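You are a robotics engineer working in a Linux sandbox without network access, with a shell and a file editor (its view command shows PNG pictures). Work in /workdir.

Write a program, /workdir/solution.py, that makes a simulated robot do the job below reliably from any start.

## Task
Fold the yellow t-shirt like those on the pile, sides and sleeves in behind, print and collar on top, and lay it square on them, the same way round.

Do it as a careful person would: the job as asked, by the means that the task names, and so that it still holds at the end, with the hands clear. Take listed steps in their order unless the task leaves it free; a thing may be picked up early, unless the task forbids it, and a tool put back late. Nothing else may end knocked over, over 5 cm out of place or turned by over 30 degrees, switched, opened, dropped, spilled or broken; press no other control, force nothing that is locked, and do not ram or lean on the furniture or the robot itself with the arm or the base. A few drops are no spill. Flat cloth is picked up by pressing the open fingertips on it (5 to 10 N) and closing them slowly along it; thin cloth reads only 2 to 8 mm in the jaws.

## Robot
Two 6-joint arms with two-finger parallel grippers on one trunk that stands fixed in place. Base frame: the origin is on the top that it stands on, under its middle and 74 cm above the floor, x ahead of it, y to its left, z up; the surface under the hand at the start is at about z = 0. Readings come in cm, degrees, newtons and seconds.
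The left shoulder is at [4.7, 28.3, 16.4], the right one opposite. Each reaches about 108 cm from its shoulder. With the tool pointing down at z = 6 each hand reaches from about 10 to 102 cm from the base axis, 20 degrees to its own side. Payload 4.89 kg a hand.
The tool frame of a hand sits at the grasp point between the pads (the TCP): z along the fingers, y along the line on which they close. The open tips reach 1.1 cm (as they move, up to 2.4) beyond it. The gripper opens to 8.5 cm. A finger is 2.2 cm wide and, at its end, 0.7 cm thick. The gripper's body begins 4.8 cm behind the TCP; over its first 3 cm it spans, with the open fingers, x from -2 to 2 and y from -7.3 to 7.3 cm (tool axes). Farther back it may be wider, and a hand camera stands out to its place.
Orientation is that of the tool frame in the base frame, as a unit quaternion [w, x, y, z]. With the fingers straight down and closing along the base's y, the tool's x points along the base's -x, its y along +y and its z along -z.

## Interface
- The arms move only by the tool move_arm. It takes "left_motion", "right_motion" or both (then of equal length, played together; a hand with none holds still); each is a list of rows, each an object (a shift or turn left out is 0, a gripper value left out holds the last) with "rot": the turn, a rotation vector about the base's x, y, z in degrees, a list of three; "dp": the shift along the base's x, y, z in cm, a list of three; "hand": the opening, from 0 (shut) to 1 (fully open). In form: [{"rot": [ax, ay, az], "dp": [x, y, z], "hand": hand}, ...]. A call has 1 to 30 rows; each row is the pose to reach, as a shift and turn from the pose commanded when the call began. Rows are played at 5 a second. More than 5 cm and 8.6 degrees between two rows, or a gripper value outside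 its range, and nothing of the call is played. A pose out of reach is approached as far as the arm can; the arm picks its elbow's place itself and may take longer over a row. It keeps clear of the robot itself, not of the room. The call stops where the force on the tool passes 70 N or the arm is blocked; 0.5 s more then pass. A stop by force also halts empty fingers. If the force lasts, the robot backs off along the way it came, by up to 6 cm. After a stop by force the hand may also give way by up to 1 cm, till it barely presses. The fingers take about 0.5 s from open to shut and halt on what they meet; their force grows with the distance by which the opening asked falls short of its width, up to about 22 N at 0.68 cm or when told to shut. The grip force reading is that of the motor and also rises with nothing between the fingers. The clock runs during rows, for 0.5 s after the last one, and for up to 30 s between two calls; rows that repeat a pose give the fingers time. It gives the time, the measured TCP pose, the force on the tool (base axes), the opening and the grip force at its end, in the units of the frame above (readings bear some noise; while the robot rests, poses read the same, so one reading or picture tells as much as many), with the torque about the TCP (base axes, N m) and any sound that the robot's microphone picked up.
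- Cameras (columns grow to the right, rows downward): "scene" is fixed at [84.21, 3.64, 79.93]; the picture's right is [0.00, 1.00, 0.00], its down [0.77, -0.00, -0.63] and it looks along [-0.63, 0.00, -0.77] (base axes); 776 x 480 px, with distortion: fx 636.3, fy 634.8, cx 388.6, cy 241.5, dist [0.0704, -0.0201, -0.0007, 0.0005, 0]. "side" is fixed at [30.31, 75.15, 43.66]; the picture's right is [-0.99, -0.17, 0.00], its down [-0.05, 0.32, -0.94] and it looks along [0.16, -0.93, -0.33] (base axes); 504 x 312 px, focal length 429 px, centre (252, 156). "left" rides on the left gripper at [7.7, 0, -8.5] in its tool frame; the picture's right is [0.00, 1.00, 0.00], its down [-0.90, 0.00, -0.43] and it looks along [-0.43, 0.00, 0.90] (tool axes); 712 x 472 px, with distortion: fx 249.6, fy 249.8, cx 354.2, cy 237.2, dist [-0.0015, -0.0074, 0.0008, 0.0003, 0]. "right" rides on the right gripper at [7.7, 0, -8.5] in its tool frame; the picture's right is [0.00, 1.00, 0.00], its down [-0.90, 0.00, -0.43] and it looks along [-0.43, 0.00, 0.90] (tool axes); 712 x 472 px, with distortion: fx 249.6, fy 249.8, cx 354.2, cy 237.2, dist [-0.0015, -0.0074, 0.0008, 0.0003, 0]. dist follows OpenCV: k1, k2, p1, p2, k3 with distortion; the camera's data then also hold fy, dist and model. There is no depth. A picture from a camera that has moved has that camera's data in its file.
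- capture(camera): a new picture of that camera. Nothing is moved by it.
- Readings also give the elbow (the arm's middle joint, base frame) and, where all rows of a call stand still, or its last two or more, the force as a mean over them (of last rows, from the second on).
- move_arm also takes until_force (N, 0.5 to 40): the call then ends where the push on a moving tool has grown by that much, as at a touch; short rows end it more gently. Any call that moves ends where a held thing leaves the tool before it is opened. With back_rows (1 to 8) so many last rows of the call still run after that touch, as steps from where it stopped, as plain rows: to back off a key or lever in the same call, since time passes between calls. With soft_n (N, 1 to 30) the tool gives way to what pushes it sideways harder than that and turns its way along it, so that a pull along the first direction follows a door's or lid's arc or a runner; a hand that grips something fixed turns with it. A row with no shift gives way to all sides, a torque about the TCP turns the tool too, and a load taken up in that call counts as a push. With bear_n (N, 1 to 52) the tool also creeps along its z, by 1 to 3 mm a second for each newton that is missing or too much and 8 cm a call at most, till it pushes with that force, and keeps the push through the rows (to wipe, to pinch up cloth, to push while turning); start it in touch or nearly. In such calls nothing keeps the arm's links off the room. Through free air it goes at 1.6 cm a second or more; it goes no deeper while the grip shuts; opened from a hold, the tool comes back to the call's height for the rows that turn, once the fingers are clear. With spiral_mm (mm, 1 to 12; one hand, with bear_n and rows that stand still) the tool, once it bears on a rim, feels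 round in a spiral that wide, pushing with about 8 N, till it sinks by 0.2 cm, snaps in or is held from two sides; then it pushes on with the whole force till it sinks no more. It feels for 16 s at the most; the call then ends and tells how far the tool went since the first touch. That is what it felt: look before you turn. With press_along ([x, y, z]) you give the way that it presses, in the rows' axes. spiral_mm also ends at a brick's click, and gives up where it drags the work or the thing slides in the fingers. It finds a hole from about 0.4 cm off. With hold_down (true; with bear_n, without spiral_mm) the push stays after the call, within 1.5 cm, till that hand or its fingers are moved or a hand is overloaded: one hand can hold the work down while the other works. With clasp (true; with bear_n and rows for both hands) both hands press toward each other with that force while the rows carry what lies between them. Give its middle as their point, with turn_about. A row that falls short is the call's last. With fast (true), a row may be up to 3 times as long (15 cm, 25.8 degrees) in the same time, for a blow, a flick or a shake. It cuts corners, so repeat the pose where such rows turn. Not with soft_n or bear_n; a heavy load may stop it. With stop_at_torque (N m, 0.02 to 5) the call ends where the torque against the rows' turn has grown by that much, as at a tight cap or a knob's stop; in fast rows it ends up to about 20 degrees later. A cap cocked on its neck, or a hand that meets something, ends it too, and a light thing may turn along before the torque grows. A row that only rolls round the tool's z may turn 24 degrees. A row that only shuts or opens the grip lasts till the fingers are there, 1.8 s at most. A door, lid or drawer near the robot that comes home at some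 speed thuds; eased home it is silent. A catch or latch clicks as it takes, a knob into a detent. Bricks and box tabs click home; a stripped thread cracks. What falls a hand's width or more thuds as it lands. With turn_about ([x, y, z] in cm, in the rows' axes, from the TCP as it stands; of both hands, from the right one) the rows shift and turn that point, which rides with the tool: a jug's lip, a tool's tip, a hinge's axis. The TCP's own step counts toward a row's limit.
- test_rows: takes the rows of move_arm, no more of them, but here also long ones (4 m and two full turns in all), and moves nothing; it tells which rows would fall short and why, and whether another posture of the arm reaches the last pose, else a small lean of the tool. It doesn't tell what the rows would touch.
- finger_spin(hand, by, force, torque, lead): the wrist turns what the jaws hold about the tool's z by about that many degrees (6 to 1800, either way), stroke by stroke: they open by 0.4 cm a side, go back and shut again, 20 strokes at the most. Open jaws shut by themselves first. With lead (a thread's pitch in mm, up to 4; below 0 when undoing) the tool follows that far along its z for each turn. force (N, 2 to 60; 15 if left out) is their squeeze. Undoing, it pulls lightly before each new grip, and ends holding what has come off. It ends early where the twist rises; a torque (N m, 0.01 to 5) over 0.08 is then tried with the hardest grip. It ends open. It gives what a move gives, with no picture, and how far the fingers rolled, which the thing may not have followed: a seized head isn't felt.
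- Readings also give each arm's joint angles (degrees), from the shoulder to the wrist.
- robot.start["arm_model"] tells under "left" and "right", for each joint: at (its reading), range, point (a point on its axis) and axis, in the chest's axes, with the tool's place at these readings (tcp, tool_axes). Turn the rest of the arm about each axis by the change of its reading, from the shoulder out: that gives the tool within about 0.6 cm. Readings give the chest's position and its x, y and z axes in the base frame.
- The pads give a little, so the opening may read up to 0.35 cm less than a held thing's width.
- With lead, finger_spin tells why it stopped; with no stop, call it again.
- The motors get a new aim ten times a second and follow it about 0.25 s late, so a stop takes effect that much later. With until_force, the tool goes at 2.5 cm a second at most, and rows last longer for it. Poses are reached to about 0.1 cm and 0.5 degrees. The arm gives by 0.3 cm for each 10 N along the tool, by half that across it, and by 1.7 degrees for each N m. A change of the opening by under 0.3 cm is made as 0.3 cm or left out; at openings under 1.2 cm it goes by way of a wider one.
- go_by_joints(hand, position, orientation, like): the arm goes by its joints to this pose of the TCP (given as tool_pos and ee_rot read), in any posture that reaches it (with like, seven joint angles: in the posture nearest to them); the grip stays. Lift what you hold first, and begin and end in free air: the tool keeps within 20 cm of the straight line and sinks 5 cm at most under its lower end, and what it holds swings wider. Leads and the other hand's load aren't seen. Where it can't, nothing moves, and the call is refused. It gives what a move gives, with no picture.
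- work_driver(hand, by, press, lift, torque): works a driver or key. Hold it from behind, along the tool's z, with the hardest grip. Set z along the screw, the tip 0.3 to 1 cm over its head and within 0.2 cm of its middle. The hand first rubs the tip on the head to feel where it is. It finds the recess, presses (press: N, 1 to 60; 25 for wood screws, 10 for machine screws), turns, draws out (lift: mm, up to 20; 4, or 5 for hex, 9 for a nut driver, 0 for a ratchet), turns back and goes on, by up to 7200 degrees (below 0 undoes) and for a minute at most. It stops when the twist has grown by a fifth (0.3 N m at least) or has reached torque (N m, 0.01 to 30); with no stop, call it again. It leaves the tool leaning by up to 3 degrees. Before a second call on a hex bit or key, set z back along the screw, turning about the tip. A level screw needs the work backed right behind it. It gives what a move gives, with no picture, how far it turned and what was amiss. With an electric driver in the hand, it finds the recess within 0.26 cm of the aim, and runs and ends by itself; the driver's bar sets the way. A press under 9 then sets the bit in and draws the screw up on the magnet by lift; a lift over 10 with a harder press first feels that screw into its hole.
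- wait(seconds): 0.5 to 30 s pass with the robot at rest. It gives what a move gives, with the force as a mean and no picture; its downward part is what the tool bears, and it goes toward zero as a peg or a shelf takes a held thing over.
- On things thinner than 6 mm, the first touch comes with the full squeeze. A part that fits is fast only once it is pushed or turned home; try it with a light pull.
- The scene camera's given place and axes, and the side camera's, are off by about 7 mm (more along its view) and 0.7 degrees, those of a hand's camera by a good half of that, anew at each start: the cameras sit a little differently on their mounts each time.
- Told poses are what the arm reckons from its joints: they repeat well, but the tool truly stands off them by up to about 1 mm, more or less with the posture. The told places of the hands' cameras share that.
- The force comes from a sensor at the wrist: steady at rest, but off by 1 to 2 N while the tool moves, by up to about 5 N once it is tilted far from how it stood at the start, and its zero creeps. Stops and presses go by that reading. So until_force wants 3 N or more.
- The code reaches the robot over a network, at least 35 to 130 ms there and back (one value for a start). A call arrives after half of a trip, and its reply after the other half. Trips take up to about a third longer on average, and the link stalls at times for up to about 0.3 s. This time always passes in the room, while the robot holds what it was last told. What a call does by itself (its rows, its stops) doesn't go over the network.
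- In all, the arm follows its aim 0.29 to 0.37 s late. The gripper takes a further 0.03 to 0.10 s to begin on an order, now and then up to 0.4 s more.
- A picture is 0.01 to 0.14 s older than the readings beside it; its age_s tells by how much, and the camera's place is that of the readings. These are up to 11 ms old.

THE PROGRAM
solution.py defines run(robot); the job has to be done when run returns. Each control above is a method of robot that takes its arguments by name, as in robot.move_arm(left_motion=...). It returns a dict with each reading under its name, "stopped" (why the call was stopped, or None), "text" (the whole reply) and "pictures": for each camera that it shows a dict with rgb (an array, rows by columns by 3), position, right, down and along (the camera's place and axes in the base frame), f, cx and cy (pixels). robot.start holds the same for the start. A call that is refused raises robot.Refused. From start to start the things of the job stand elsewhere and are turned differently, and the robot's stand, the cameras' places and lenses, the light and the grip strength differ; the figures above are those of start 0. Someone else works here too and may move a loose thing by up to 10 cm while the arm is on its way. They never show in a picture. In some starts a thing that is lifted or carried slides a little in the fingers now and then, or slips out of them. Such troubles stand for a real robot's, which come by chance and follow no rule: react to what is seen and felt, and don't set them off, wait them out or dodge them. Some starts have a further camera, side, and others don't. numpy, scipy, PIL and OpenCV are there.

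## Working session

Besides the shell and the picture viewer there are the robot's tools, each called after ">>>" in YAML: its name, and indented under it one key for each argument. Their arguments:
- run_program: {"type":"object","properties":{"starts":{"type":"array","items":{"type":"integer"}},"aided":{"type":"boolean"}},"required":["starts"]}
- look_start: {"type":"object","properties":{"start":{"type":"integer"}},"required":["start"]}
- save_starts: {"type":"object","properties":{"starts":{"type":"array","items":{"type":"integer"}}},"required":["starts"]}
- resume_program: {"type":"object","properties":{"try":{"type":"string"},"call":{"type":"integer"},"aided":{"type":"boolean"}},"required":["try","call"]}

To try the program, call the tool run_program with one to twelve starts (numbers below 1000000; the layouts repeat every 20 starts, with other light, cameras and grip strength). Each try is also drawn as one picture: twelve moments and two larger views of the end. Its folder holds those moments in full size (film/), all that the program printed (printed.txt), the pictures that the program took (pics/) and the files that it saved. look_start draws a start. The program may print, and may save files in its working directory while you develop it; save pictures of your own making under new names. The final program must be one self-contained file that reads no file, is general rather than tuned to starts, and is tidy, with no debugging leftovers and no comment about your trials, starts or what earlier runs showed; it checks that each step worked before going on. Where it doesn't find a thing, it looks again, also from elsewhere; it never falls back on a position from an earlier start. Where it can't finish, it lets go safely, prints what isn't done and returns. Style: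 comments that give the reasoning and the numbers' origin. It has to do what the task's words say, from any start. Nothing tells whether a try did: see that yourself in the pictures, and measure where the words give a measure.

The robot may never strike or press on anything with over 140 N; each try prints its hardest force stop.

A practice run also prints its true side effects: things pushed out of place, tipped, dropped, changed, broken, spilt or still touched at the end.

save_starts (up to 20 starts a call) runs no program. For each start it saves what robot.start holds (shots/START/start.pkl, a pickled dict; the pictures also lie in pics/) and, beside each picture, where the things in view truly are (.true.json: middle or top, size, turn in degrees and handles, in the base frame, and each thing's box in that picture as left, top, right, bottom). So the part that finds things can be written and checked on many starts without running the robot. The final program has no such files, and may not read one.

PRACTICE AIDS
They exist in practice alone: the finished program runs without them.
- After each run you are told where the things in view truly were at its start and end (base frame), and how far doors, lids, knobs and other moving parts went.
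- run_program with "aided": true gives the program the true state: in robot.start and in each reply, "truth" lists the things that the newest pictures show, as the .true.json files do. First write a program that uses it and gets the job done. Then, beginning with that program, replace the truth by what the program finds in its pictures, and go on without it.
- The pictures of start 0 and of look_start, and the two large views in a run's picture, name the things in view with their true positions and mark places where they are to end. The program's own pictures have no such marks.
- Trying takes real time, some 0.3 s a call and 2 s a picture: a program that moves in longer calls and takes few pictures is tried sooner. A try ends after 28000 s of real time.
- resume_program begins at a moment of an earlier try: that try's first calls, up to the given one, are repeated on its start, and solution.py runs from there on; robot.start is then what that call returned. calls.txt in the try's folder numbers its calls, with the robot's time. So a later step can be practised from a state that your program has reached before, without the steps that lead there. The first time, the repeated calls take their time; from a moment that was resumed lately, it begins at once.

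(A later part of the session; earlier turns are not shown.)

View /workdir/runs/053_start724/film.png

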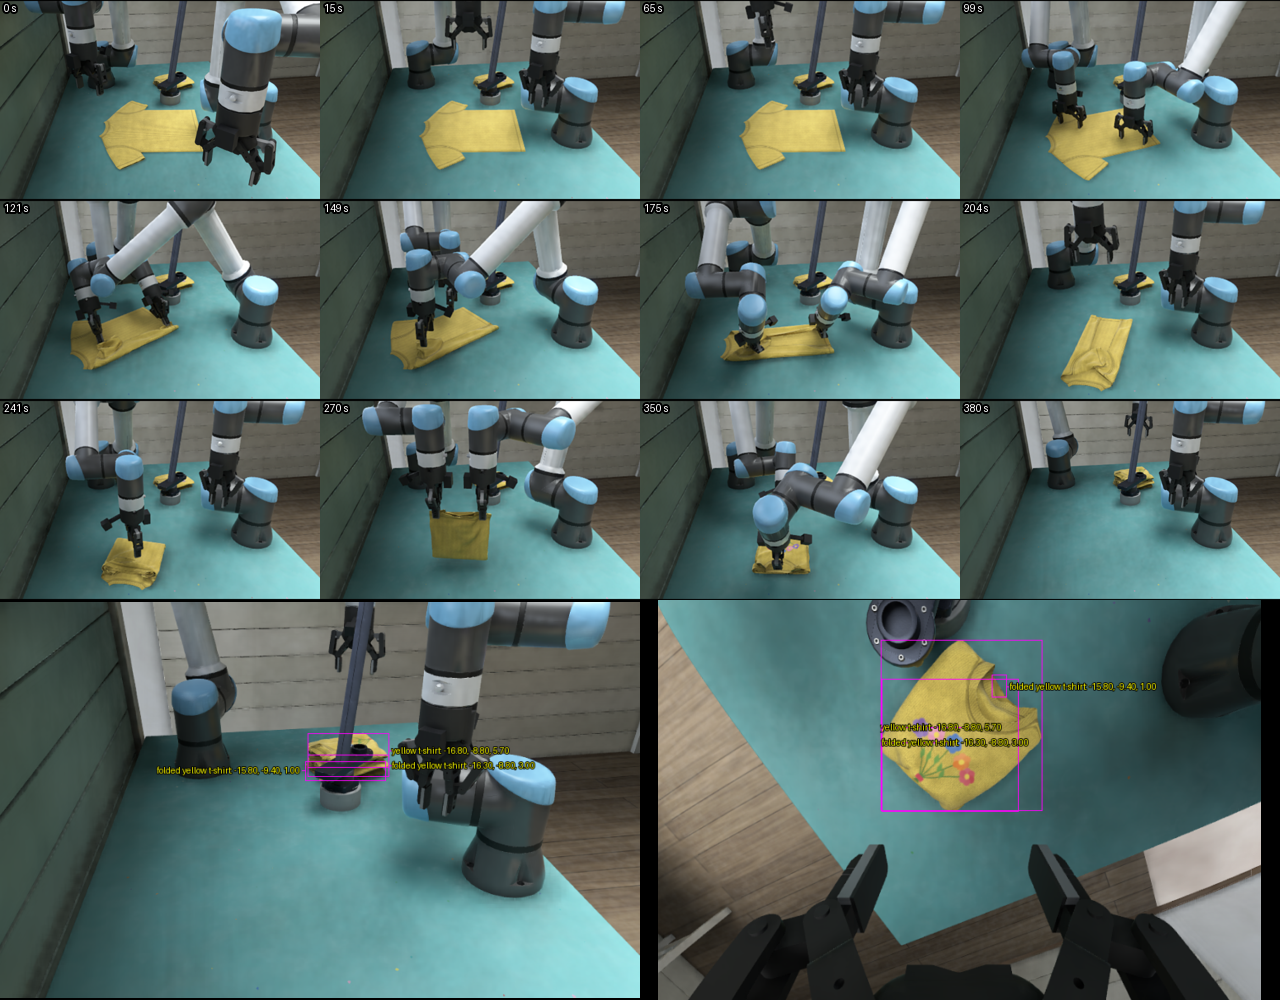

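```bash
cd /workdir; for d in runs/05[23]_*; do s=$(awk '{printf "%s", substr($4,1,1)}' $d/calls.txt); echo -n "$(basename $d):$(echo $s | grep -o twccm | wc -l) "; done; echo; grep -n -i "start [0-9]\|trial\|debug\|earlier\|layout\|practice\|truth" solution.py; wc -l solution.py
```

```text
052_start700:5 052_start701:5 052_start702:5 052_start703:5 052_start704:5 052_start705:5 052_start706:5 052_start707:5 052_start708:5 052_start709:5 052_start710:5 052_start717:5 053_start711:5 053_start712:5 053_start713:5 053_start714:5 053_start715:5 053_start716:5 053_start718:5 053_start719:5 053_start723:5 053_start724:5 053_start726:5 053_start737:5 
1339 solution.py
```

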